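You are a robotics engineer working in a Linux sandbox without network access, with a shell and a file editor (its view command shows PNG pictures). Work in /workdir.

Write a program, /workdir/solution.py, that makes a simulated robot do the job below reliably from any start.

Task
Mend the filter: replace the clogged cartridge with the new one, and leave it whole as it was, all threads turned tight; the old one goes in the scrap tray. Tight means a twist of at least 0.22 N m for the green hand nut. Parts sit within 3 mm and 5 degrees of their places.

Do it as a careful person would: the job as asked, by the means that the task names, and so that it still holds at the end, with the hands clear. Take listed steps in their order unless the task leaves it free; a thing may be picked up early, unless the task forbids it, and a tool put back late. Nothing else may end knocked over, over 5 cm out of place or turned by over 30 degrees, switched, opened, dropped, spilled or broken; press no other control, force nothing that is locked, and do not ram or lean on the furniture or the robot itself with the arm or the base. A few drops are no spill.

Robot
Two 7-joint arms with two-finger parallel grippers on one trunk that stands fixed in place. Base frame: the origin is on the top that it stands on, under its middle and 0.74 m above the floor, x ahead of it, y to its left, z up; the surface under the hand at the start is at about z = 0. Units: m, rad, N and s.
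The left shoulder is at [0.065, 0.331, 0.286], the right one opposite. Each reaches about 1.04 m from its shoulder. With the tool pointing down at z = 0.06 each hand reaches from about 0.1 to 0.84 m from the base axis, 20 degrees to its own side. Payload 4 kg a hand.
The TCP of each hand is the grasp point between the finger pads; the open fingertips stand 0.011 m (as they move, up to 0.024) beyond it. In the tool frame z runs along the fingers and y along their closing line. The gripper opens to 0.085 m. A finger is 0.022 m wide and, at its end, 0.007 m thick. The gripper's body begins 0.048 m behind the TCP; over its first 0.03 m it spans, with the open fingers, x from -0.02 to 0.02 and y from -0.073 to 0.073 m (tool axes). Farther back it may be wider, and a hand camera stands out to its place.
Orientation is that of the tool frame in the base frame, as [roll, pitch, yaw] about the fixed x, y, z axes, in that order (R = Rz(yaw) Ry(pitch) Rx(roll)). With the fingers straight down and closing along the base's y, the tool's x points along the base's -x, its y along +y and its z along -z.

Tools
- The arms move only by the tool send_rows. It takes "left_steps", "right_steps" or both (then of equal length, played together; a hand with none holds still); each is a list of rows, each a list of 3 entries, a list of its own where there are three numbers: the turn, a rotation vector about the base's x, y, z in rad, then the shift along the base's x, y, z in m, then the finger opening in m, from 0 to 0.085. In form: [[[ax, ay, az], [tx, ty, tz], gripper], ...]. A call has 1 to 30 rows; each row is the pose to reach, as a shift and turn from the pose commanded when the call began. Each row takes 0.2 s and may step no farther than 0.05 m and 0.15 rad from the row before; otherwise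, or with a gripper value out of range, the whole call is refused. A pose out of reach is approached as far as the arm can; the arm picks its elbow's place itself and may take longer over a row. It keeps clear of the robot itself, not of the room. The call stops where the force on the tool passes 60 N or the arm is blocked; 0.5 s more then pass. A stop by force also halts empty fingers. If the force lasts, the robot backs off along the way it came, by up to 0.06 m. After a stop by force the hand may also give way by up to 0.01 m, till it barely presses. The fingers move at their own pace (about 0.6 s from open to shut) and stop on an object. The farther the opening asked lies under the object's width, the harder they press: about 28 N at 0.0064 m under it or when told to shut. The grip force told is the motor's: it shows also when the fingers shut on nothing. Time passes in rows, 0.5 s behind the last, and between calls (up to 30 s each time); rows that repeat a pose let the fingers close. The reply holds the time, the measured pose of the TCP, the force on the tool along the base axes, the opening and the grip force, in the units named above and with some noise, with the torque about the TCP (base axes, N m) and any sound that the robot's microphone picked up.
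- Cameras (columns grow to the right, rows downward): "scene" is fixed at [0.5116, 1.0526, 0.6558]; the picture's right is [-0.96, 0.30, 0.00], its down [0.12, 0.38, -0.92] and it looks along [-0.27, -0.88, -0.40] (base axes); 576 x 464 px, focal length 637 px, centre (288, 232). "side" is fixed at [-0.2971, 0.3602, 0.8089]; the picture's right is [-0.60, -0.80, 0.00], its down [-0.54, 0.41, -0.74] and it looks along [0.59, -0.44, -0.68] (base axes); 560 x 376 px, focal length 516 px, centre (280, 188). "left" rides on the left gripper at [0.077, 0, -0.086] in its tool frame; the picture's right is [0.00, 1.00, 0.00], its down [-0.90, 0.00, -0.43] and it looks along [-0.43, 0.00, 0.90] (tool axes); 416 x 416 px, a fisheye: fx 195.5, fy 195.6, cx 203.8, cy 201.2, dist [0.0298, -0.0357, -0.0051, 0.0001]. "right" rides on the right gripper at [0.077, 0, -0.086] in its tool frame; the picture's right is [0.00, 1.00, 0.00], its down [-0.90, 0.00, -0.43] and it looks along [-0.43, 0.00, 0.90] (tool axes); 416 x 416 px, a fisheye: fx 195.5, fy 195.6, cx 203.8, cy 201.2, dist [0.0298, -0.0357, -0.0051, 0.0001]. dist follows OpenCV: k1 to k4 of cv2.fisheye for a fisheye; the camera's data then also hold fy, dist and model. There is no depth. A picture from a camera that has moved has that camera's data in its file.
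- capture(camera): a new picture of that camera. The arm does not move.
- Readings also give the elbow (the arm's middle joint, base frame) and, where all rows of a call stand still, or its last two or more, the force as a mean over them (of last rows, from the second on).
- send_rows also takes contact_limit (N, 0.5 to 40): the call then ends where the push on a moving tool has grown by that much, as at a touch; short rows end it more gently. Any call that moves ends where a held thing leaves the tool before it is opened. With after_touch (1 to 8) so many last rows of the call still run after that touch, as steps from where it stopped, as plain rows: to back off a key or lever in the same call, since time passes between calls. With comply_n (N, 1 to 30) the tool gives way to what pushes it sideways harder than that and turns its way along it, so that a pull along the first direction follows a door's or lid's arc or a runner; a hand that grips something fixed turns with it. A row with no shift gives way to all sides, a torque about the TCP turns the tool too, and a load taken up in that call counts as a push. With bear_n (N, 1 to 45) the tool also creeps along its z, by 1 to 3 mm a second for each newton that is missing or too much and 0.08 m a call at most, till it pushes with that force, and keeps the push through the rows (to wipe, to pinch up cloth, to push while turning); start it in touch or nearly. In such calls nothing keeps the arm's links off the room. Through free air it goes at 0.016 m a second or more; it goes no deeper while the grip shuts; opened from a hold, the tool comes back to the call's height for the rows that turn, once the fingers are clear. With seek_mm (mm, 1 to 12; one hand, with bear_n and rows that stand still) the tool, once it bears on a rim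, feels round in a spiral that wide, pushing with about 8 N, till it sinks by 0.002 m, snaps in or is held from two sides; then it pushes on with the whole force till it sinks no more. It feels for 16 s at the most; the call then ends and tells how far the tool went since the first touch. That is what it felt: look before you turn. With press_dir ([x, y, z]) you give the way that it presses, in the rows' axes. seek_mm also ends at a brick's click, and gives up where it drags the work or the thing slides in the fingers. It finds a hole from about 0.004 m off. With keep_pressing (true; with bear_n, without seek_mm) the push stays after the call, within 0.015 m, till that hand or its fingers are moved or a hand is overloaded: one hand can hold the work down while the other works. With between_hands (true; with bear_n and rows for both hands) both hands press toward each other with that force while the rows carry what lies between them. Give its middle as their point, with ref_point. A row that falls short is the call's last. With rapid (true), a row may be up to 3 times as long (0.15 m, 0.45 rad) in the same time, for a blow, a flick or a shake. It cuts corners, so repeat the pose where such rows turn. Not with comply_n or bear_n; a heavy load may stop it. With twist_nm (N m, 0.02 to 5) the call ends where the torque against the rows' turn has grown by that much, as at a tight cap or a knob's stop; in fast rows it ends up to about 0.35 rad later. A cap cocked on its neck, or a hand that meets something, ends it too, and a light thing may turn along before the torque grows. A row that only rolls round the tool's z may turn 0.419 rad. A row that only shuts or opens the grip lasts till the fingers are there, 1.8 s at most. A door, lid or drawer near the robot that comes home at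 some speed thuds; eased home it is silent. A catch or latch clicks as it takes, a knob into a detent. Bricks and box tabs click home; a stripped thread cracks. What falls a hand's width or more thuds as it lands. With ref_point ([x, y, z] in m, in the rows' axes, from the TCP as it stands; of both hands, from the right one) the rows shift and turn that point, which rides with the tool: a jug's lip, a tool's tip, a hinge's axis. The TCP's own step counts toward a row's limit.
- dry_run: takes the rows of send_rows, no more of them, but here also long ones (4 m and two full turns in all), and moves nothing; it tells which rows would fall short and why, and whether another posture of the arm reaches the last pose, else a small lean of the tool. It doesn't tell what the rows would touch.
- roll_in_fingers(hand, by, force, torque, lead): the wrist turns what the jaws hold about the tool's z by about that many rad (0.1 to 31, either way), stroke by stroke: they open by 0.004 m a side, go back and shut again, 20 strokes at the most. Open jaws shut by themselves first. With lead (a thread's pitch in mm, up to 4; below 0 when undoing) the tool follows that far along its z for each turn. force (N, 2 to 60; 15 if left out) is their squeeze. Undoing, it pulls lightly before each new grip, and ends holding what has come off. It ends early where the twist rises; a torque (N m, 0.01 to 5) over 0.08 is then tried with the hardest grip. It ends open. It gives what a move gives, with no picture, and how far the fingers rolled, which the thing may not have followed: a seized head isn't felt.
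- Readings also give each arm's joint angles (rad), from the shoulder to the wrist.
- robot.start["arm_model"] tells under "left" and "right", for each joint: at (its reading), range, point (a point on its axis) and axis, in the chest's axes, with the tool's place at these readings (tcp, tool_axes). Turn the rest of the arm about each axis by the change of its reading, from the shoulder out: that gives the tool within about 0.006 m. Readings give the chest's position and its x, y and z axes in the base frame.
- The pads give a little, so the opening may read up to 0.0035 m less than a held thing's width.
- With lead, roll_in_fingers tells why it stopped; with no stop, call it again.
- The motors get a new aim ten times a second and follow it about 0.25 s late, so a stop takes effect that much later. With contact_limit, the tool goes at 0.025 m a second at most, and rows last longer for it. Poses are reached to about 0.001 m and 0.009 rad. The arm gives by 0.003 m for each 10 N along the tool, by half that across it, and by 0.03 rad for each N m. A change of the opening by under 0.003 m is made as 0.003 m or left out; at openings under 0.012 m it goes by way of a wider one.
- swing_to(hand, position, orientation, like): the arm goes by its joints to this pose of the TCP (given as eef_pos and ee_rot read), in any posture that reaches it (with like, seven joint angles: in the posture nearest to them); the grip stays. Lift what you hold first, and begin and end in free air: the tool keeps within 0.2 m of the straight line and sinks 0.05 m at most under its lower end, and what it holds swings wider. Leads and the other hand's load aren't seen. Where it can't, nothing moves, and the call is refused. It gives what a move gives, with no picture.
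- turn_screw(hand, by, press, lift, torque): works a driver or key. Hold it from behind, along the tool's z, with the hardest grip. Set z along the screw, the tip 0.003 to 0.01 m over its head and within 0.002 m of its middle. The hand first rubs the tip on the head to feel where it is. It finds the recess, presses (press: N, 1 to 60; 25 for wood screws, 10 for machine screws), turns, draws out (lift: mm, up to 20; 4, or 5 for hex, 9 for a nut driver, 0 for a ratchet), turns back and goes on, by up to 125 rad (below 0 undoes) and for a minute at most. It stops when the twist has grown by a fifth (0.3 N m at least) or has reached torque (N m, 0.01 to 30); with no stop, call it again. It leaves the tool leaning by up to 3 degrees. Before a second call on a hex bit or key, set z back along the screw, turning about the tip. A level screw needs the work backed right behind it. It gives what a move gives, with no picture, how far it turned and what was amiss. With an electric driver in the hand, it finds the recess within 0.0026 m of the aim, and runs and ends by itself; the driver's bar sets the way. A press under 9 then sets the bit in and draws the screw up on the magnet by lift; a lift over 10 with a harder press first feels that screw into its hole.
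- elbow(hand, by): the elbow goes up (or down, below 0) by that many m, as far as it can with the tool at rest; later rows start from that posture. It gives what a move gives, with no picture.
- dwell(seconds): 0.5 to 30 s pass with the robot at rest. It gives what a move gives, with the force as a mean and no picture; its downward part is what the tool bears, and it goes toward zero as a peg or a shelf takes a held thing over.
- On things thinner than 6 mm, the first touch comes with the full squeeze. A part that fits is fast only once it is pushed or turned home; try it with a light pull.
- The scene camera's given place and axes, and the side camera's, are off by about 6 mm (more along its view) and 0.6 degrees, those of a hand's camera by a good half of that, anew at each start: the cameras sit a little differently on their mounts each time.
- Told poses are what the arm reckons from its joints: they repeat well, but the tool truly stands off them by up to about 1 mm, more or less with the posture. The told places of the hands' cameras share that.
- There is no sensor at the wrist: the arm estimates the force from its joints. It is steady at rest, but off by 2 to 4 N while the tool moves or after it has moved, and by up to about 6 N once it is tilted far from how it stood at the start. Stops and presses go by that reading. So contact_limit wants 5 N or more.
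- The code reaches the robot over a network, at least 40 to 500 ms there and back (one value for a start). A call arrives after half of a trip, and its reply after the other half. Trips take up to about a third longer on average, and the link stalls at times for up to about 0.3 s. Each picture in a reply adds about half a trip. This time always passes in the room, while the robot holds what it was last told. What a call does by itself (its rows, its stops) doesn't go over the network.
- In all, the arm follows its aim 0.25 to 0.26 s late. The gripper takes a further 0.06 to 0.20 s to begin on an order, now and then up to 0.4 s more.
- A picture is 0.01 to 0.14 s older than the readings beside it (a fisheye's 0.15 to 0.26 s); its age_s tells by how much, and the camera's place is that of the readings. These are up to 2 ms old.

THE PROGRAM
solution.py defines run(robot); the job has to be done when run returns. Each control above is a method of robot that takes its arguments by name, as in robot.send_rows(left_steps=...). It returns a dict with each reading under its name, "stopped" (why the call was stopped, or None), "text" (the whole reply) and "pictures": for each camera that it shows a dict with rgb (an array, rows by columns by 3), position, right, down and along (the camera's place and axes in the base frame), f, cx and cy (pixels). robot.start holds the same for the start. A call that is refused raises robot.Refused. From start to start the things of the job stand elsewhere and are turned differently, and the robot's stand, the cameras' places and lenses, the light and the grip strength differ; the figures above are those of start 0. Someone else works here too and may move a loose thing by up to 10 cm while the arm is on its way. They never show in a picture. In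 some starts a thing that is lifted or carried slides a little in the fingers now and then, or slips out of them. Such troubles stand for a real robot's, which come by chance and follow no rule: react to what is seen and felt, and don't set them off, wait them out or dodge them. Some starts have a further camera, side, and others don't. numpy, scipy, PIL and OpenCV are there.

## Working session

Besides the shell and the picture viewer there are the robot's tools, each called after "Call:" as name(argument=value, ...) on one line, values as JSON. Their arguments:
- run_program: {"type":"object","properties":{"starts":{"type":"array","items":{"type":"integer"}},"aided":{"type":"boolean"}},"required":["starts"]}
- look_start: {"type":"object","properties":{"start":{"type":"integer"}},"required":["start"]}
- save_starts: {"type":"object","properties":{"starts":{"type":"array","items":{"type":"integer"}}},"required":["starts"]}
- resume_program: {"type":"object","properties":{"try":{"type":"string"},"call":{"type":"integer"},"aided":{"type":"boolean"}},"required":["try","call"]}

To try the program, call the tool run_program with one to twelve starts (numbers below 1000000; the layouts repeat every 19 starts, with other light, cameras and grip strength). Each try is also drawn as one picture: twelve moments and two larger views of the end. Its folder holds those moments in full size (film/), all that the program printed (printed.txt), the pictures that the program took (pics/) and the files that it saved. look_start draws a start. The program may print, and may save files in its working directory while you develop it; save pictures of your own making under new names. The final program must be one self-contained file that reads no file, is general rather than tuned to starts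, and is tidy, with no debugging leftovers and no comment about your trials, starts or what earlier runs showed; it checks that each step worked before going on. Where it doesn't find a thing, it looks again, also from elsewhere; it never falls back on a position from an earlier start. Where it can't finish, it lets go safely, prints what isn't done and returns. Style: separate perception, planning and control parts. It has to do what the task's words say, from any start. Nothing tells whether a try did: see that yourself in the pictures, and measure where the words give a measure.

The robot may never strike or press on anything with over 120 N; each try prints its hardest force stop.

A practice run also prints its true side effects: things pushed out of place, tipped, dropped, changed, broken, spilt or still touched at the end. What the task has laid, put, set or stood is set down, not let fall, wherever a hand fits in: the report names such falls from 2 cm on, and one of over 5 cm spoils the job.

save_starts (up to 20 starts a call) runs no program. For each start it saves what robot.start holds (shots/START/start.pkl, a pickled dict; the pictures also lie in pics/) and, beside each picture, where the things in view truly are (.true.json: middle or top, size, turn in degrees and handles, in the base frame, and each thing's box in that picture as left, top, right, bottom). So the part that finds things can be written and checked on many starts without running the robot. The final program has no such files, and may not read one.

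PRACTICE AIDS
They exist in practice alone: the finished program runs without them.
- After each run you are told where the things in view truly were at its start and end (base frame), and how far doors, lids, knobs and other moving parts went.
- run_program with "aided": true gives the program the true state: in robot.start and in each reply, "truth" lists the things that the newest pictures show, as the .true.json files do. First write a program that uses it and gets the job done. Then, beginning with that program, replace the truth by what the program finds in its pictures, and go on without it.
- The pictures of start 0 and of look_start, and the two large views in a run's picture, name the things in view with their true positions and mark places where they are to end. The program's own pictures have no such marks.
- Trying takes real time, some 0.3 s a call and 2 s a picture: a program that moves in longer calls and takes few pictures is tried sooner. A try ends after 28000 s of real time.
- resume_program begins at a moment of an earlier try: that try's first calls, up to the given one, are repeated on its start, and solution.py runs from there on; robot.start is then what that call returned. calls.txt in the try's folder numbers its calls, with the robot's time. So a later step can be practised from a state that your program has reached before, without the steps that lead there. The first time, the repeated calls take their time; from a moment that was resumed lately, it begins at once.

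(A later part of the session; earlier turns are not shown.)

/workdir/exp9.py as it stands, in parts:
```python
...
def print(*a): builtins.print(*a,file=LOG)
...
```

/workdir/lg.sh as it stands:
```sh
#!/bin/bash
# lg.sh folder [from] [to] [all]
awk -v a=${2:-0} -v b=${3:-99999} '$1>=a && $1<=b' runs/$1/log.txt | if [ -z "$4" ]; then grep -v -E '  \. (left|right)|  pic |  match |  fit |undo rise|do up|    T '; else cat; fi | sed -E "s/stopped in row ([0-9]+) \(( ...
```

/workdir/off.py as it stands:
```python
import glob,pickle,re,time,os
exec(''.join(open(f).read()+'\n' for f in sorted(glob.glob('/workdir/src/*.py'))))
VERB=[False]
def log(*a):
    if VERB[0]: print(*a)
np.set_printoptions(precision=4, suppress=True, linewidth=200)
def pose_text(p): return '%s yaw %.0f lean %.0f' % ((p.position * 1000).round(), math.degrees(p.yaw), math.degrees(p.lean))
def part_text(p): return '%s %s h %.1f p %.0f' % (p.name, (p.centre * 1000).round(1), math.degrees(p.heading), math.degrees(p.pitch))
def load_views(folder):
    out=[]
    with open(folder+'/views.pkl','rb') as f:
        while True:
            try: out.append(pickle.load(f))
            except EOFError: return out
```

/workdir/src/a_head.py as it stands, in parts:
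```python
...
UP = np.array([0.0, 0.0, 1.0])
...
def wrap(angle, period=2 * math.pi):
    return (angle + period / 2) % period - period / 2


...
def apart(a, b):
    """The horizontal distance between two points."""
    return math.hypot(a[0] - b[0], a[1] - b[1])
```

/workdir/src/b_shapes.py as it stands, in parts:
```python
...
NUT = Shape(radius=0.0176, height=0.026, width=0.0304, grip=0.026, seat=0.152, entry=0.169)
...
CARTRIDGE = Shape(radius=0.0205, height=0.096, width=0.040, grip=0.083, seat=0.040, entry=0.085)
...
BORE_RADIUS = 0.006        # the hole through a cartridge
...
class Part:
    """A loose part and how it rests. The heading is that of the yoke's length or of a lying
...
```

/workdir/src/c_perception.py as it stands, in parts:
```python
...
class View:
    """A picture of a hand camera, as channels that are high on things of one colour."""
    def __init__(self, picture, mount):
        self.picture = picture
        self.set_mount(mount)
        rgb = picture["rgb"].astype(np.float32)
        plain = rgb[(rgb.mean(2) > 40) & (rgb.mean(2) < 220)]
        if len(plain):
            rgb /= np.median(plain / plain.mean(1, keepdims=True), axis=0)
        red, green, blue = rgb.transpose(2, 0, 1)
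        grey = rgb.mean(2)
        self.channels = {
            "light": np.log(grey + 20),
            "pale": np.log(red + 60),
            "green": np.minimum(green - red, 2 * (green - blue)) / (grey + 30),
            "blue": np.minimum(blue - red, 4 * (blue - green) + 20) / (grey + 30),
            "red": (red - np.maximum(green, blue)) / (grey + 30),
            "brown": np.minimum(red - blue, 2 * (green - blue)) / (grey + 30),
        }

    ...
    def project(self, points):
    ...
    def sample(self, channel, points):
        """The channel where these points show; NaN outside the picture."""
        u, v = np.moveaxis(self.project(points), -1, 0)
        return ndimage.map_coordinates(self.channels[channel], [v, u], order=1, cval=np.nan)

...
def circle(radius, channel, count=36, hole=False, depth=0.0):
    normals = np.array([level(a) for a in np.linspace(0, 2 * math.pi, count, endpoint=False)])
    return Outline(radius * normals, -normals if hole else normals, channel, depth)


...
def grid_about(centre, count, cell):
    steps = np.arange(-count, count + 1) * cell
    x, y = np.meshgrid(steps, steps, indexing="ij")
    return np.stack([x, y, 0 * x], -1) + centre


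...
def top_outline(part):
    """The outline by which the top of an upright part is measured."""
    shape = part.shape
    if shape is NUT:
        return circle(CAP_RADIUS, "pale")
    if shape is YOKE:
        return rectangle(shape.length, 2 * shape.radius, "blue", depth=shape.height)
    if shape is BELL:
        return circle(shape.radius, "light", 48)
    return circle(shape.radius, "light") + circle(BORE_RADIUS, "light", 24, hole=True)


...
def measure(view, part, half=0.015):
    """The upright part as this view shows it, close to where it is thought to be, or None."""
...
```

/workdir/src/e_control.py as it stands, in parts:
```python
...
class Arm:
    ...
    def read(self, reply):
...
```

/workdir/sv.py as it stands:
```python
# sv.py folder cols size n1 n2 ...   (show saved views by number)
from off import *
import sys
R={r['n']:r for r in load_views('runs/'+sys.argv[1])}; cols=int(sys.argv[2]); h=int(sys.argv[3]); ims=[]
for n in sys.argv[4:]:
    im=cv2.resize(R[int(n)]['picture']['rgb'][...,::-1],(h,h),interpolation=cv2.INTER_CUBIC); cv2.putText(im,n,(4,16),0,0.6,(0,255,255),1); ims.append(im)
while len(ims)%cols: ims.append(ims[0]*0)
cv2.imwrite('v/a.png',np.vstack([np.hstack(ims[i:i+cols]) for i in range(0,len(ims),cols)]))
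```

```bash
cd /workdir && W=200 ./lg.sh 012_start49 640 790 all | grep -v "pic \|match\|fit " | sed -E 's/elb \[[^]]*\]//' | cut -c1-170 | head -90; ls exp*.py; tail -50 runs/009_start0/printed.txt | cut -c1-200
```

```text
 641.0         . left [139.2 -35.6 227.5] yaw 105 lean 0 gap 34.0 gf 32.6 F [0.2, 0.3, -0.4] tw -0.210  q7 0.108  
 641.0         T green hand nut [0.14, -0.036, 0.214] yaw -120.0 tilt 0
 643.0         . left [139.9 -36.5 197.9] yaw 105 lean -0 gap 34.0 gf 32.5 F [-0.3, 0.4, -0.7] tw -0.270  q7 0.154  
 643.0         T green hand nut [0.14, -0.036, 0.184] yaw -120.0 tilt 0
 644.4         . left [140.  -35.8 201.1] yaw 105 lean -0 gap 34.0 gf 33.1 F [0.2, 1.1, -1.0] tw -0.360  q7 0.14  
 644.4         T green hand nut [0.14, -0.036, 0.187] yaw -120.0 tilt 0
 646.8         . left [138.9 -36.2 186.3] yaw 105 lean -0 gap 34.0 gf 33.2 F [0.1, 0.8, -0.1] tw -0.270  q7 0.141 TOUCH
 646.8         T green hand nut [0.139, -0.036, 0.172] yaw -120.0 tilt 0
 646.8   lower short -0.5 TOUCH
 649.2         . left [139.3 -36.4 186.2] yaw -18 lean -1 gap 33.5 gf 33.0 F [-2.7, -0.3, -2.4] tw -0.300  q7 1.384  
 649.2         T green hand nut [0.139, -0.036, 0.172] yaw 117.0 tilt 0
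 649.2   do up [139.3 -36.4 186.2] yaw -18 lean -1 twist -0.30 gap 33.5 None
 650.7         . left [139.3 -36.4 186.2] yaw -20 lean -1 gap 33.5 gf 32.6 F [-1.2, 0.2, -0.7] tw -0.260  q7 1.419  
 650.7         T green hand nut [0.139, -0.036, 0.172] yaw 114.0 tilt 0
 650.7     nudge twist -0.260 gap 33.5
 652.3         . left [139.3 -36.4 186.1] yaw -22 lean -1 gap 33.5 gf 32.8 F [-0.4, 0.5, 0.1] tw -0.160  q7 1.45  
 652.3         T green hand nut [0.139, -0.036, 0.172] yaw 112.0 tilt 0
 652.3     nudge twist -0.160 gap 33.5
 653.9         . left [139.3 -36.4 186.1] yaw -24 lean -1 gap 33.5 gf 32.6 F [-0.9, 0.4, 0.2] tw -0.150  q7 1.48  
 653.9     nudge twist -0.150 gap 33.5
 655.5         . left [139.3 -36.4 186.1] yaw -27 lean -1 gap 33.5 gf 32.6 F [-0.7, 0.4, 0.0] tw -0.120  q7 1.511  
 655.5         T green hand nut [0.139, -0.036, 0.172] yaw 108.0 tilt 0
 655.5     nudge twist -0.120 gap 33.5
 657.0         . left [139.3 -36.4 186.1] yaw -29 lean -1 gap 33.5 gf 33.0 F [-0.1, 0.3, 0.5] tw -0.120  q7 1.543  
 657.0         T green hand nut [0.139, -0.036, 0.172] yaw 105.0 tilt 0
 657.0     nudge twist -0.120 gap 33.5
 658.4         . left [139.3 -36.4 186.1] yaw -29 lean -1 gap 50.5 gf 0.0 F [-0.3, 0.3, 0.0] tw -0.160  q7 1.55  
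 662.3         . left [139.1 -36.1 186.5] yaw 211 lean -0 gap 50.5 gf 0.2 F [0.2, 0.8, 0.6] tw -0.280  q7 -1.012  
 663.5         . left [139.9 -36.8 185.3] yaw 211 lean -0 gap 50.5 gf 0.1 F [1.0, 1.4, 0.5] tw -0.260  q7 -1.014  
 665.1         . left [139.2 -35.8 185.5] yaw 211 lean -0 gap 33.5 gf 26.6 F [-0.5, 2.7, 1.1] tw -0.230  q7 -1.016  
 668.6         . left [138.3 -36.  185.4] yaw -18 lean -0 gap 33.2 gf 24.9 F [-7.1, 2.7, -0.2] tw -0.070  q7 1.257  
 668.6         T green hand nut [0.139, -0.036, 0.171] yaw -127.0 tilt 0
 668.6   do up [138.3 -36.  185.4] yaw -18 lean -0 twist -0.07 gap 33.2 None
 670.2         . left [138.4 -36.  185.4] yaw -21 lean 0 gap 33.2 gf 24.3 F [-6.9, 2.0, 0.1] tw -0.070  q7 1.299  
 670.2         T green hand nut [0.139, -0.036, 0.171] yaw -130.0 tilt 0
 670.2     nudge twist -0.070 gap 33.2
 671.8         . left [138.5 -36.  185.4] yaw -23 lean 0 gap 33.2 gf 23.8 F [-7.0, 2.1, -0.1] tw -0.050  q7 1.328  
 671.8         T green hand nut [0.139, -0.036, 0.171] yaw -132.0 tilt 0
 671.8     nudge twist -0.050 gap 33.2
 673.4         . left [138.5 -36.  185.4] yaw -25 lean 0 gap 33.2 gf 24.2 F [-7.5, 2.4, 0.1] tw 0.030  q7 1.361  
 673.4         T green hand nut [0.139, -0.036, 0.171] yaw -135.0 tilt 0
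 673.4     nudge twist 0.030 gap 33.2
 675.0         . left [138.6 -36.  185.4] yaw -27 lean 0 gap 32.7 gf 24.0 F [-7.0, 2.9, 0.0] tw -0.050  q7 1.395  
 675.0         T green hand nut [0.139, -0.036, 0.171] yaw -137.0 tilt 0
 675.0     nudge twist -0.050 gap 32.7
 676.5         . left [138.7 -36.  185.4] yaw -30 lean -0 gap 32.7 gf 23.8 F [-7.1, 1.8, -0.5] tw -0.090  q7 1.428  
 676.5         T green hand nut [0.139, -0.036, 0.171] yaw -140.0 tilt 0
 676.5     nudge twist -0.090 gap 32.7
 678.8         . left [138.8 -36.  185.5] yaw -30 lean -0 gap 50.8 gf 0.1 F [-1.5, -0.1, -0.2] tw -0.150  q7 1.431  
 682.6         . left [139.9 -37.1 185.4] yaw 211 lean 0 gap 50.8 gf 0.0 F [-0.7, -0.9, -0.4] tw -0.320  q7 -1.061  
 683.8         . left [140.2 -35.3 185.1] yaw 211 lean 0 gap 50.8 gf 0.1 F [-1.1, -0.9, -0.4] tw -0.310  q7 -1.056  
 685.9         . left [140.2 -35.2 185.1] yaw 211 lean -0 gap 32.7 gf 22.7 F [-0.7, -0.6, 0.2] tw -0.280  q7 -1.052  
 690.5         . left [137.  -35.7 184.4] yaw -18 lean -0 gap 30.5 gf 18.8 F [-7.5, 1.8, -0.3] tw -0.180  q7 1.216  
 690.5         T green hand nut [0.139, -0.036, 0.17] yaw -18.0 tilt 0
 690.5   do up [137.  -35.7 184.4] yaw -18 lean -0 twist -0.18 gap 30.5 None
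 692.3         . left [136.9 -35.8 184.5] yaw -18 lean -0 gap 50.8 gf 0.0 F [-0.2, 0.7, -0.1] tw -0.150  q7 1.22  
 696.1         . left [139.9 -35.6 184.7] yaw 222 lean -0 gap 50.8 gf 0.1 F [-0.2, 0.6, 0.0] tw -0.190  q7 -1.253  
 697.3         . left [140.7 -36.3 183.7] yaw 222 lean -0 gap 50.8 gf 0.1 F [-0.3, -0.1, -0.4] tw -0.200  q7 -1.246  
 698.9         . left [139.7 -35.4 183.8] yaw 222 lean -0 gap 30.5 gf 19.6 F [-1.4, 2.1, 0.1] tw -0.180  q7 -1.246  
 703.1         . left [138.4 -36.2 183.6] yaw -18 lean 0 gap 30.5 gf 18.8 F [-8.4, 3.2, -1.1] tw -0.150  q7 1.065  
 703.1         T green hand nut [0.139, -0.036, 0.17] yaw 102.0 tilt 0
 703.1   do up [138.4 -36.2 183.6] yaw -18 lean 0 twist -0.15 gap 30.5 None
 705.5         . left [138.4 -36.2 183.6] yaw -18 lean 0 gap 50.8 gf 0.1 F [0.0, 0.2, -0.9] tw -0.150  q7 1.068  
 705.5         T green hand nut [0.139, -0.036, 0.169] yaw 102.0 tilt 0
 709.4         . left [140.4 -36.9 184. ] yaw 223 lean -0 gap 50.8 gf 0.0 F [-0.3, 0.1, -0.8] tw -0.050  q7 -1.257  
 710.6         . left [140.3 -35.3 182.9] yaw 223 lean -0 gap 50.8 gf 0.2 F [-0.6, -0.5, -0.5] tw 0.000  q7 -1.251  
 712.2         . left [139.9 -35.1 182.9] yaw 223 lean 0 gap 30.5 gf 19.6 F [-1.0, -0.6, -0.6] tw -0.030  q7 -1.251  
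 715.9         . left [137.8 -36.  183. ] yaw -18 lean -0 gap 30.5 gf 19.4 F [-5.1, 1.8, -0.6] tw -0.120  q7 1.063  
 715.9         T green hand nut [0.139, -0.036, 0.169] yaw -138.0 tilt 0
 715.9   do up [137.8 -36.  183. ] yaw -18 lean -0 twist -0.12 gap 30.5 None
 718.3         . left [137.8 -35.9 183. ] yaw -18 lean -0 gap 50.8 gf 0.1 F [0.8, 0.3, -0.4] tw -0.180  q7 1.066  
 722.2         . left [139.7 -35.8 183.4] yaw 222 lean 0 gap 50.8 gf 0.0 F [0.1, 0.7, -0.6] tw -0.190  q7 -1.251  
 723.4         . left [140.7 -36.2 182.1] yaw 222 lean 0 gap 50.8 gf 0.1 F [-0.4, 1.1, -0.1] tw -0.220  q7 -1.246  
 725.3         . left [139.4 -35.4 182.3] yaw 222 lean 0 gap 30.5 gf 19.2 F [-1.5, 3.0, 0.5] tw -0.180  q7 -1.248  
 730.1         . left [138.3 -36.  182.2] yaw -18 lean -0 gap 30.5 gf 19.9 F [-5.5, 3.1, 0.4] tw -0.080  q7 1.061  
 730.1         T green hand nut [0.139, -0.036, 0.168] yaw -18.0 tilt 0
 730.1   do up [138.3 -36.  182.2] yaw -18 lean -0 twist -0.08 gap 30.5 None
 732.5         . left [138.3 -36.1 182.2] yaw -18 lean -0 gap 50.8 gf 0.0 F [-0.4, 0.8, -0.3] tw -0.150  q7 1.063  
 736.2         . left [140.2 -36.4 181.9] yaw 223 lean -0 gap 50.8 gf 0.1 F [0.4, 0.7, -0.2] tw -0.210  q7 -1.243  
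 737.4         . left [140.4 -36.2 181.6] yaw 222 lean -0 gap 50.8 gf 0.1 F [0.1, 0.7, 0.1] tw -0.220  q7 -1.241  
 738.8         . left [139.5 -35.3 181.5] yaw 222 lean -0 gap 30.5 gf 18.9 F [-1.9, 2.9, 1.6] tw -0.210  q7 -1.243  
 742.5         . left [138.3 -36.1 181.4] yaw -18 lean -0 gap 30.5 gf 19.7 F [-6.2, 2.5, -0.8] tw -0.170  q7 1.058  
 742.5         T green hand nut [0.139, -0.036, 0.167] yaw 102.0 tilt 0
 742.5   do up [138.3 -36.1 181.4] yaw -18 lean -0 twist -0.17 gap 30.5 None
 744.9         . left [138.4 -36.2 181.4] yaw -18 lean -0 gap 50.8 gf 0.1 F [0.5, 0.1, -0.2] tw -0.160  q7 1.061  
 748.8         . left [140.  -35.6 181.5] yaw 222 lean 0 gap 50.8 gf 0.1 F [-0.6, 0.9, -0.3] tw -0.060  q7 -1.243  
 750.0         . left [140.9 -36.  180.2] yaw 222 lean 0 gap 50.8 gf 0.1 F [-0.4, 1.1, -0.8] tw -0.010  q7 -1.239  
 751.5         . left [139.6 -35.  180.4] yaw 222 lean 0 gap 30.5 gf 19.1 F [-2.6, 3.5, 0.2] tw -0.030  q7 -1.241  
 755.2         . left [138.2 -36.1 180.2] yaw -18 lean -0 gap 30.5 gf 19.5 F [-7.7, 5.2, -1.1] tw -0.150  q7 1.052  
 755.2         T green hand nut [0.139, -0.036, 0.166] yaw -138.0 tilt 0
exp1.py
exp2.py
exp3.py
exp4.py
exp5.py
exp6.py
exp7.py
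exp8.py
exp9.py
go left t 255.6 p [0.1887 0.1266 0.1784] yaw 162.8 gap 0.0304 gf 27.4 F [ 0.1 -0.6  0.6] T [-0.09  0.23 -0.08] q [0.07, 0.106, -0.99, 2.279, 0.126, 0.81, -0.845] stop None
shut yaw 162.8 q7 -0.845 gap 0.0304 27.4 F [ 0.1 -0.6  0.6] T [-0.09  0.23 -0.08] [([0.189, 0.126, 0.165], 103.0, 0)] []
dwell yaw 162.8 q7 -0.845 gap 0.0304 27.3 F [-1.3  2.3  5.4] T [-0.09 -0.33 -0.09] [([0.189, 0.126, 0.165], 103.0, 0)] []
dwell yaw 162.8 q7 -0.845 gap 0.0304 28.0 F [ 0.   1.  -0.2] T [-0.31  0.25  0.04] [([0.189, 0.126, 0.165], 103.0, 0)] []
dwell yaw 162.8 q7 -0.843 gap 0.0304 27.1 F [-0.3  2.1  1.7] T [-0.14 -0.09 -0.04] [([0.189, 0.126, 0.165], 103.0, 0)] []
step yaw 155.0 q7 -0.71 gap 0.0304 27.2 F [ 0.8 -1.3 -0.3] T [ 0.32  0.05 -0.39] [([0.189, 0.126, 0.165], 95.0, 0)] []
step yaw 147.0 q7 -0.578 gap 0.0304 27.1 F [-0.8  0.9  1.8] T [ 0.19 -0.14 -0.19] [([0.189, 0.126, 0.165], 87.0, 0)] []
step yaw 139.2 q7 -0.45 gap 0.0304 26.7 F [0.4 0.2 1.1] T [-0.34  0.07  0.44] [([0.189, 0.126, 0.165], 80.0, 0)] []
step yaw 131.5 q7 -0.342 gap 0.0308 26.7 F [ 0.5 -2.1  0.1] T [-0.06  0.36  0.24] [([0.189, 0.126, 0.165], 72.0, 0)] []
step yaw 123.5 q7 -0.213 gap 0.0308 27.5 F [-3.4  0.5  4.7] T [-0.14 -0.56  0.55] [([0.189, 0.126, 0.165], 65.0, 0)] []
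step yaw 115.6 q7 -0.098 gap 0.0324 27.9 F [ 0.7  1.  -0.2] T [0.07 0.26 0.41] [([0.189, 0.126, 0.165], 62.0, 0)] []
step yaw 107.4 q7 0.019 gap 0.034 26.9 F [ 3.3  0.2 -2.6] T [0.13 0.4  0.32] [([0.189, 0.126, 0.165], 62.0, 0)] []
step yaw 99.3 q7 0.143 gap 0.0348 28.1 F [ 2.3 -0.4 -0.4] T [-0.24 -0.3   0.52] [([0.189, 0.126, 0.165], 62.0, 0)] []
step yaw 91.0 q7 0.248 gap 0.0352 27.6 F [ 0.7 -0.3 -0.1] T [-0.18  0.19  0.23] [([0.189, 0.126, 0.165], 62.0, 0)] []
step yaw 82.7 q7 0.354 gap 0.0348 27.6 F [-0.3  3.3  3. ] T [-0.04 -0.27 -0.01] [([0.189, 0.126, 0.165], 62.0, 0)] []
step yaw 74.8 q7 0.443 gap 0.0336 26.4 F [ 1.3 -1.7  0.9] T [-0.28  0.33  0.19] [([0.189, 0.126, 0.165], 62.0, 0)] []
step yaw 66.1 q7 0.538 gap 0.0316 27.7 F [-1.2  1.   0.3] T [-0.02 -0.26 -0.01] [([0.189, 0.126, 0.165], 62.0, 0)] []
step yaw 59.7 q7 0.609 gap 0.0308 24.9 F [0.6 2.3 0.6] T [-0.3  -0.26  0.63] [([0.189, 0.126, 0.165], 61.0, 0)] []
step yaw 51.3 q7 0.691 gap 0.0328 28.1 F [-3.3  1.3  0. ] T [-0.52 -0.19  0.56] [([0.189, 0.126, 0.165], 61.0, 0)] []
step yaw 43.2 q7 0.777 gap 0.0344 27.9 F [2.7 2.2 1.6] T [0.32 0.2  0.48] [([0.189, 0.126, 0.165], 61.0, 0)] []
step yaw 35.1 q7 0.857 gap 0.0352 27.5 F [-1.   1.6  2.4] T [-0.18 -0.21  0.44] [([0.189, 0.126, 0.165], 61.0, 0)] []
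step yaw 27.1 q7 0.941 gap 0.0352 28.2 F [1.6 2.  2. ] T [0.31 0.03 0.22] [([0.189, 0.126, 0.165], 61.0, 0)] []
step yaw 18.6 q7 1.033 gap 0.0344 27.8 F [-3.1  0.5  0.4] T [-0.2  -0.16  0.17] [([0.189, 0.126, 0.165], 61.0, 0)] []
step yaw 10.2 q7 1.126 gap 0.0328 27.4 F [-2.2  0.6 -0.2] T [-0.39 -0.39 -0.02] [([0.189, 0.126, 0.165], 61.0, 0)] []
step yaw 2.2 q7 1.215 gap 0.0308 25.0 F [ 0.4 -0.8  0.4] T [-0.09 -0.34 -0.06] [([0.189, 0.126, 0.165], 61.0, 0)] []
step yaw -4.3 q7 1.288 gap 0.0316 27.3 F [-1.1 -0.4  0.2] T [ 0.38 -0.17  0.76] [([0.189, 0.126, 0.165], 60.0, 0)] []
step yaw -12.9 q7 1.389 gap 0.0336 27.2 F [-1.9 -1.4  1. ] T [ 0.32 -0.29  0.4 ] [([0.189, 0.126, 0.165], 60.0, 0)] []
step yaw -20.8 q7 1.478 gap 0.0348 28.2 F [-1.7  1.5 -0.4] T [-0.5  -0.1   0.37] [([0.189, 0.126, 0.165], 60.0, 0)] []
step yaw -29.1 q7 1.578 gap 0.0352 28.1 F [-1.1  0.8  0.1] T [ 0.22 -0.29  0.37] [([0.189, 0.126, 0.165], 60.0, 0)] []
step yaw -37.4 q7 1.677 gap 0.0348 28.0 F [ 2.2 -1.   0.8] T [ 0.31 -0.25  0.06] [([0.189, 0.126, 0.165], 60.0, 0)] []
step yaw -45.8 q7 1.778 gap 0.034 27.5 F [ 0.1  2.1 -0.7] T [ 0.45 -0.26  0.01] [([0.189, 0.126, 0.165], 60.0, 0)] []
step yaw -53.7 q7 1.88 gap 0.0324 23.8 F [0.7 4.9 2.2] T [ 0.1  -0.07  0.02] [([0.189, 0.126, 0.165], 60.0, 0)] []
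step yaw -60.9 q7 1.972 gap 0.0304 26.3 F [1.2 5.7 1.1] T [-0.47  0.08  0.36] [([0.189, 0.126, 0.165], 60.0, 0)] []
step yaw -68.7 q7 2.073 gap 0.0324 27.2 F [ 1.4 -0.2 -0.6] T [ 0.08 -0.5   0.67] [([0.189, 0.126, 0.165], 59.0, 0)] []
step yaw -76.7 q7 2.182 gap 0.034 27.7 F [1.8 4.7 0.4] T [-0.31 -0.08  0.68] [([0.189, 0.126, 0.165], 59.0, 0)] []
step yaw -84.9 q7 2.286 gap 0.0348 27.6 F [1.4 1.3 0.2] T [-0.3  -0.39  0.4 ] [([0.189, 0.126, 0.165], 59.0, 0)] []
step yaw -93.1 q7 2.402 gap 0.0352 27.4 F [1.2 3.4 1.5] T [-0.07 -0.07  0.35] [([0.189, 0.126, 0.165], 59.0, 0)] []
step yaw -101.5 q7 2.51 gap 0.0344 27.6 F [ 3.5 -0.1 -0.7] T [-0.14 -0.09  0.32] [([0.189, 0.126, 0.165], 59.0, 0)] []
step yaw -109.9 q7 2.627 gap 0.0332 27.8 F [4.8 4.3 0.7] T [-0.46  0.    0.27] [([0.189, 0.126, 0.165], 59.0, 0)] []
step yaw -118.4 q7 2.737 gap 0.0312 23.7 F [2.  0.9 1.9] T [-0.34 -0.44  0.03] [([0.189, 0.126, 0.165], 59.0, 0)] []
step yaw -124.8 q7 2.827 gap 0.0316 24.1 F [2.5 4.  0.6] T [-0.62 -0.24  0.6 ] [([0.189, 0.126, 0.165], 59.0, 0)] []
dwell yaw -125.2 q7 2.833 gap 0.0316 24.4 F [2.  3.2 0.4] T [-0.62 -0.27  0.47] [([0.189, 0.126, 0.165], 58.0, 0)] []
```

```bash
cd /workdir && cat > t7.py <<'E'
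from off import *
# nut heading from the sixth harmonic
errs=[]
for d in sorted(glob.glob('runs/012*')):
    for r in load_views(d):
        if not np.any(r['mount']) or not r['truth']: continue
        v=View(r['picture'],r['mount'])
        for t in r['truth']:
            if t['name']=='green hand nut' and t['tilt']<2 and apart(t['centre'],r['position'])<0.01 and 0.035<r['position'][2]-t['centre'][2]<0.1:
                p=Part('n',NUT,'green',np.array(t['centre'])); s=measure(v,p)
                if s is None: print('none',d,r['n']); continue
                out=[]
                for rad,dz in ((0.0164,0),(0.0164,-0.003),(0.015,0),(0.015,-0.003),(0.0175,-0.003)):
                    a=np.linspace(0,2*np.pi,72,endpoint=False)
                    g=v.sample('green',s.centre+UP*(0.013+dz)+circle(rad,'green',72).points)
                    h=np.nan_to_num(g)@np.exp(6j*a)/72
                    out.append('%5.1f %.3f'%(wrap(np.degrees(np.angle(h)/6)-t['yaw'],60),abs(h)))
                print(d[-2:],r['n'],t['centre'],t['yaw'],' | '.join(out))
E
python t7.py; python sv.py 012_start38 3 416 15 23 24
```

```text
38 14 [0.189, 0.014, 0.165] -90.0  17.0 0.017 |  28.9 0.046 |  23.7 0.011 | -27.7 0.007 |  27.3 0.042
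38 15 [0.349, -0.165, 0.013] -45.0   0.5 0.000 |  29.9 0.023 |  -0.4 0.022 |   0.9 0.028 | -29.8 0.046
38 16 [0.189, 0.126, 0.165] -90.0  28.8 0.024 | -29.8 0.045 |  25.1 0.009 | -28.8 0.008 | -29.9 0.050
38 17 [0.324, -0.014, 0.013] -45.0   6.5 0.003 | -29.5 0.020 |   0.8 0.020 |   0.3 0.029 | -29.9 0.042
49 15 [0.139, -0.036, 0.165] -90.0  12.3 0.005 |  29.3 0.058 |  21.1 0.009 | -27.8 0.007 |  28.8 0.044
49 16 [0.251, -0.175, 0.013] -90.0 -29.4 0.021 | -27.9 0.046 |   1.6 0.010 |  -3.4 0.011 | -28.4 0.059
49 17 [0.139, 0.076, 0.165] -90.0  29.9 0.026 | -29.1 0.034 |  -1.9 0.004 | -10.1 0.007 | -30.0 0.052
49 18 [0.326, -0.18, 0.013] -45.0  27.0 0.021 |  28.2 0.040 |   3.0 0.017 |   3.1 0.017 |  29.1 0.049
49 38 [0.251, -0.175, 0.013] -90.0  28.7 0.017 |  28.3 0.030 |   2.5 0.022 |   2.9 0.021 |  28.6 0.043
49 40 [0.139, -0.036, 0.166] -138.0 -22.1 0.050 | -27.1 0.081 | -25.7 0.034 | -26.9 0.012 | -25.9 0.067
52 14 [0.189, 0.014, 0.165] -90.0  17.1 0.019 |  29.0 0.072 |  26.8 0.021 | -29.3 0.017 |  26.6 0.049
52 17 [0.39, -0.103, 0.013] -44.0  28.6 0.029 |  29.0 0.044 |  -1.0 0.019 |   0.2 0.020 |  29.0 0.055
52 19 [0.389, -0.105, 0.013] -30.0 -29.3 0.027 |  29.2 0.042 |  -1.6 0.025 |   0.7 0.020 |  29.3 0.056
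52 20 [0.189, 0.126, 0.165] -90.0  29.5 0.025 |  29.4 0.045 |  28.9 0.009 | -28.3 0.013 |  29.5 0.049
52 21 [0.05, -0.173, 0.013] 0.0 -29.6 0.047 |  29.7 0.063 |  29.1 0.030 |  28.5 0.026 | -30.0 0.065
65 14 [0.111, -0.126, 0.165] 90.0  28.8 0.024 |  29.9 0.040 |  19.4 0.004 |  -3.5 0.006 |  29.6 0.054
65 15 [0.266, -0.075, 0.013] 45.0  29.3 0.035 |  29.8 0.054 | -29.8 0.025 |  29.4 0.019 |  29.8 0.062
65 16 [0.111, -0.014, 0.165] 90.0  16.7 0.005 | -29.5 0.051 |  27.4 0.016 | -27.5 0.012 |  29.9 0.040
```

View /workdir/v/a.png

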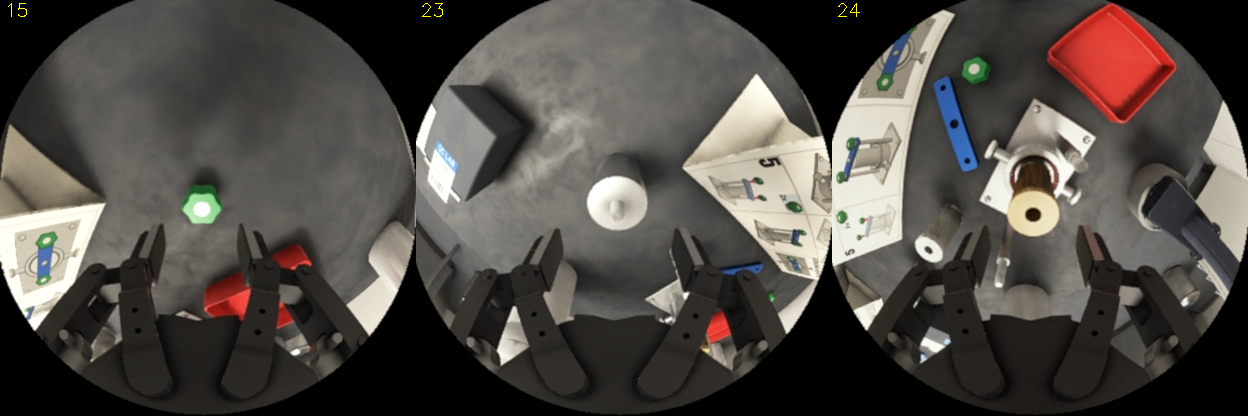

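```bash
cd /workdir && python - <<'E'
p='src/c_perception.py'; s=open(p).read()
s=s.replace('''            "brown": np.minimum(red - blue, 2 * (green - blue)) / (grey + 30),
''','''            "brown": np.log(np.clip(np.minimum(red - blue, 2 * (green - blue)), 0, None) + 40),
''')
s=s.replace('''    return circle(shape.radius, "light") + circle(BORE_RADIUS, "light", 24, hole=True)''','''    return circle(shape.radius, part.colour) + circle(BORE_RADIUS, part.colour, 24, hole=True)''')
open(p,'w').write(s)
E
cat > t8.py <<'E'
from off import *
VERB[0]=True
colour_agrees=lambda v,p: True
for d in sorted(glob.glob('runs/012*')):
    for r in load_views(d):
        if not np.any(r['mount']) or not r['truth']: continue
        v=View(r['picture'],r['mount'])
        for t in r['truth']:
            if 'cartridge' in t['name'] and 'centre' in t and t['tilt']<2 and apart(t['centre'],r['position'])<0.01 and 0.01<r['position'][2]-t['centre'][2]<0.2:
                p=Part('n',CARTRIDGE,'brown' if 'clog' in t['name'] else 'light',np.array(t['centre']))
                ring=p.centre+UP*0.048+circle(0.0115,'').points
                print(d[-2:],r['n'],t['name'],t['centre'],'dz %.3f'%(r['position'][2]-t['centre'][2]),'brown %.2f'%np.median(v.sample('brown',ring)),'light %.2f'%np.median(v.sample('light',ring)))
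                s=measure(v,p); print('   ->',s and ((s.centre-p.centre)*1000).round(1))
E
python t8.py
```

```text
38 24 clogged cartridge [0.189, 0.07, 0.088] dz 0.095 brown 4.28 light 5.45
      match n 0.74 [190.4  68.6 136. ]
      fit brown agree 0.73 swell 1.7 px 0.80
   -> None
49 25 clogged cartridge [0.139, 0.02, 0.088] dz 0.095 brown 4.67 light 4.88
      match n 0.99 [139.   18.6 136. ]
      fit brown agree 0.62 swell 0.4 px 0.79
   -> [ 0.4 -0.3  0. ]
49 26 clogged cartridge [0.139, 0.02, 0.088] dz 0.035 brown 4.26 light 4.40
      match n 0.9 [137.6  17.2 136. ]
      fit brown agree 0.63 swell -0.1 px 0.54
   -> [ 0.1 -1.3  0. ]
49 27 clogged cartridge [0.067, -0.158, 0.182] dz 0.035 brown 4.20 light 4.33
      match n 0.89 [  71.2 -160.8  230. ]
      fit brown agree 0.35 swell 1.1 px 0.54
   -> None
49 28 clogged cartridge [0.068, -0.157, 0.052] dz 0.095 brown 4.74 light 5.14
      match n 1.0 [  69.4 -157.   100. ]
      fit brown agree 0.50 swell 0.8 px 0.80
   -> None
49 29 new cartridge [0.224, -0.007, 0.048] dz 0.095 brown 3.69 light 5.38
      match n 0.79 [226.8  -8.4  96. ]
      fit light agree 0.77 swell 0.1 px 0.79
   -> None
49 30 new cartridge [0.224, -0.007, 0.048] dz 0.036 brown 3.69 light 4.85
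      match n 0.67 [224.  -7.  96.]
      fit light agree 0.50 swell -0.3 px 0.56
   -> None
49 31 new cartridge [0.139, 0.02, 0.088] dz 0.096 brown 3.81 light 5.45
      match n 0.86 [140.4  20.  136. ]
      fit light agree 0.73 swell 0.3 px 0.80
   -> None
49 34 new cartridge [0.139, 0.02, 0.088] dz 0.118 brown 3.69 light 5.51
      match n 0.67 [137.6  24.2 136. ]
      fit light agree 0.28 swell 1.9 px 0.91
   -> None
49 37 new cartridge [0.139, 0.02, 0.088] dz 0.138 brown 3.69 light 5.10
      match n 0.5 [134.8  25.6 136. ]
      fit light agree 0.38 swell 1.7 px 1.01
   -> None
52 28 clogged cartridge [0.189, 0.07, 0.088] dz 0.094 brown 4.58 light 5.22
      match n 0.99 [189.  70. 136.]
      fit brown agree 0.67 swell 0.5 px 0.78
   -> [0.  1.2 0. ]
52 29 clogged cartridge [0.19, 0.07, 0.088] dz 0.035 brown 4.27 light 4.42
      match n 0.9 [191.4  68.6 136. ]
      fit brown agree 0.43 swell 0.4 px 0.53
   -> None
52 30 clogged cartridge [0.227, -0.175, 0.182] dz 0.035 brown 4.32 light 4.71
      match n 0.89 [ 228.4 -177.8  230. ]
      fit brown agree 0.53 swell 0.0 px 0.53
   -> [0.3 0.2 0. ]
52 31 clogged cartridge [0.227, -0.174, 0.052] dz 0.096 brown 4.59 light 5.35
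      match n 0.97 [ 227. -174.  100.]
      fit brown agree 0.53 swell 1.2 px 0.79
   -> [0.4 0.9 0. ]
65 24 clogged cartridge [0.111, -0.07, 0.088] dz 0.095 brown 4.57 light 5.42
      match n 0.99 [111. -70. 136.]
      fit brown agree 0.63 swell 0.9 px 0.78
   -> [ 0.4 -0.1  0. ]
65 25 clogged cartridge [0.111, -0.07, 0.088] dz 0.035 brown 4.34 light 4.73
      match n 0.92 [111.  -68.6 136. ]
      fit brown agree 0.50 swell -0.0 px 0.53
   -> None
65 26 clogged cartridge [0.178, 0.141, 0.182] dz 0.035 brown 4.50 light 4.76
      match n 0.89 [179.4 143.8 230. ]
      fit brown agree 0.58 swell 0.1 px 0.53
   -> [-0.3 -0.8  0. ]
65 27 clogged cartridge [0.179, 0.141, 0.052] dz 0.095 brown 4.81 light 5.24
      match n 0.99 [179. 141. 100.]
      fit brown agree 0.48 swell 1.1 px 0.78
   -> None
65 28 new cartridge [0.157, -0.246, 0.048] dz 0.095 brown 3.94 light 5.54
      match n 0.99 [ 158.4 -247.4   96. ]
      fit light agree 0.55 swell 0.8 px 0.80
   -> None
65 29 new cartridge [0.157, -0.247, 0.048] dz 0.036 brown 3.81 light 4.83
      match n 0.93 [ 158.4 -248.4   96. ]
      fit light agree 0.38 swell 0.3 px 0.56
   -> None
65 30 new cartridge [0.11, -0.07, 0.088] dz 0.096 brown 3.85 light 5.55
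      match n 0.97 [111.4 -72.8 136. ]
      fit light agree 0.63 swell 0.6 px 0.80
   -> None
65 33 new cartridge [0.11, -0.07, 0.088] dz 0.118 brown 3.88 light 5.27
      match n 0.62 [105.8 -72.8 136. ]
      fit light agree 0.30 swell 2.0 px 0.89
   -> None
```

```bash
cd /workdir && cat > t9.py <<'E'
from off import *
ims=[]
for d in sorted(glob.glob('runs/012*')):
    for r in load_views(d):
        if not np.any(r['mount']) or not r['truth']: continue
        v=View(r['picture'],r['mount'])
        for t in r['truth']:
            if 'cartridge' in t['name'] and 'centre' in t and t['tilt']<2 and apart(t['centre'],r['position'])<0.01 and 0.01<r['position'][2]-t['centre'][2]<0.1:
                c=np.array(t['centre'])+UP*0.048
                G=grid_about(c,100,0.0003); u,w=np.moveaxis(v.project(G),-1,0).astype(np.float32)
                im=cv2.remap(r['picture']['rgb'][...,::-1].copy(),u,w,cv2.INTER_CUBIC)
                for rad in (0.0205,0.006): 
                    for a in np.linspace(0,6.28,24): im[int(100+rad/0.0003*np.cos(a)),int(100+rad/0.0003*np.sin(a))]=(255,0,255)
                cv2.putText(im,d[-2:]+' %d'%r['n'],(4,16),0,0.5,(0,255,255),1); ims.append(im)
while len(ims)%6: ims.append(ims[0]*0)
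cv2.imwrite('v/a.png',np.vstack([np.hstack(ims[i:i+6]) for i in range(0,len(ims),6)]))
E
python t9.py
```

```text
(no output)
```

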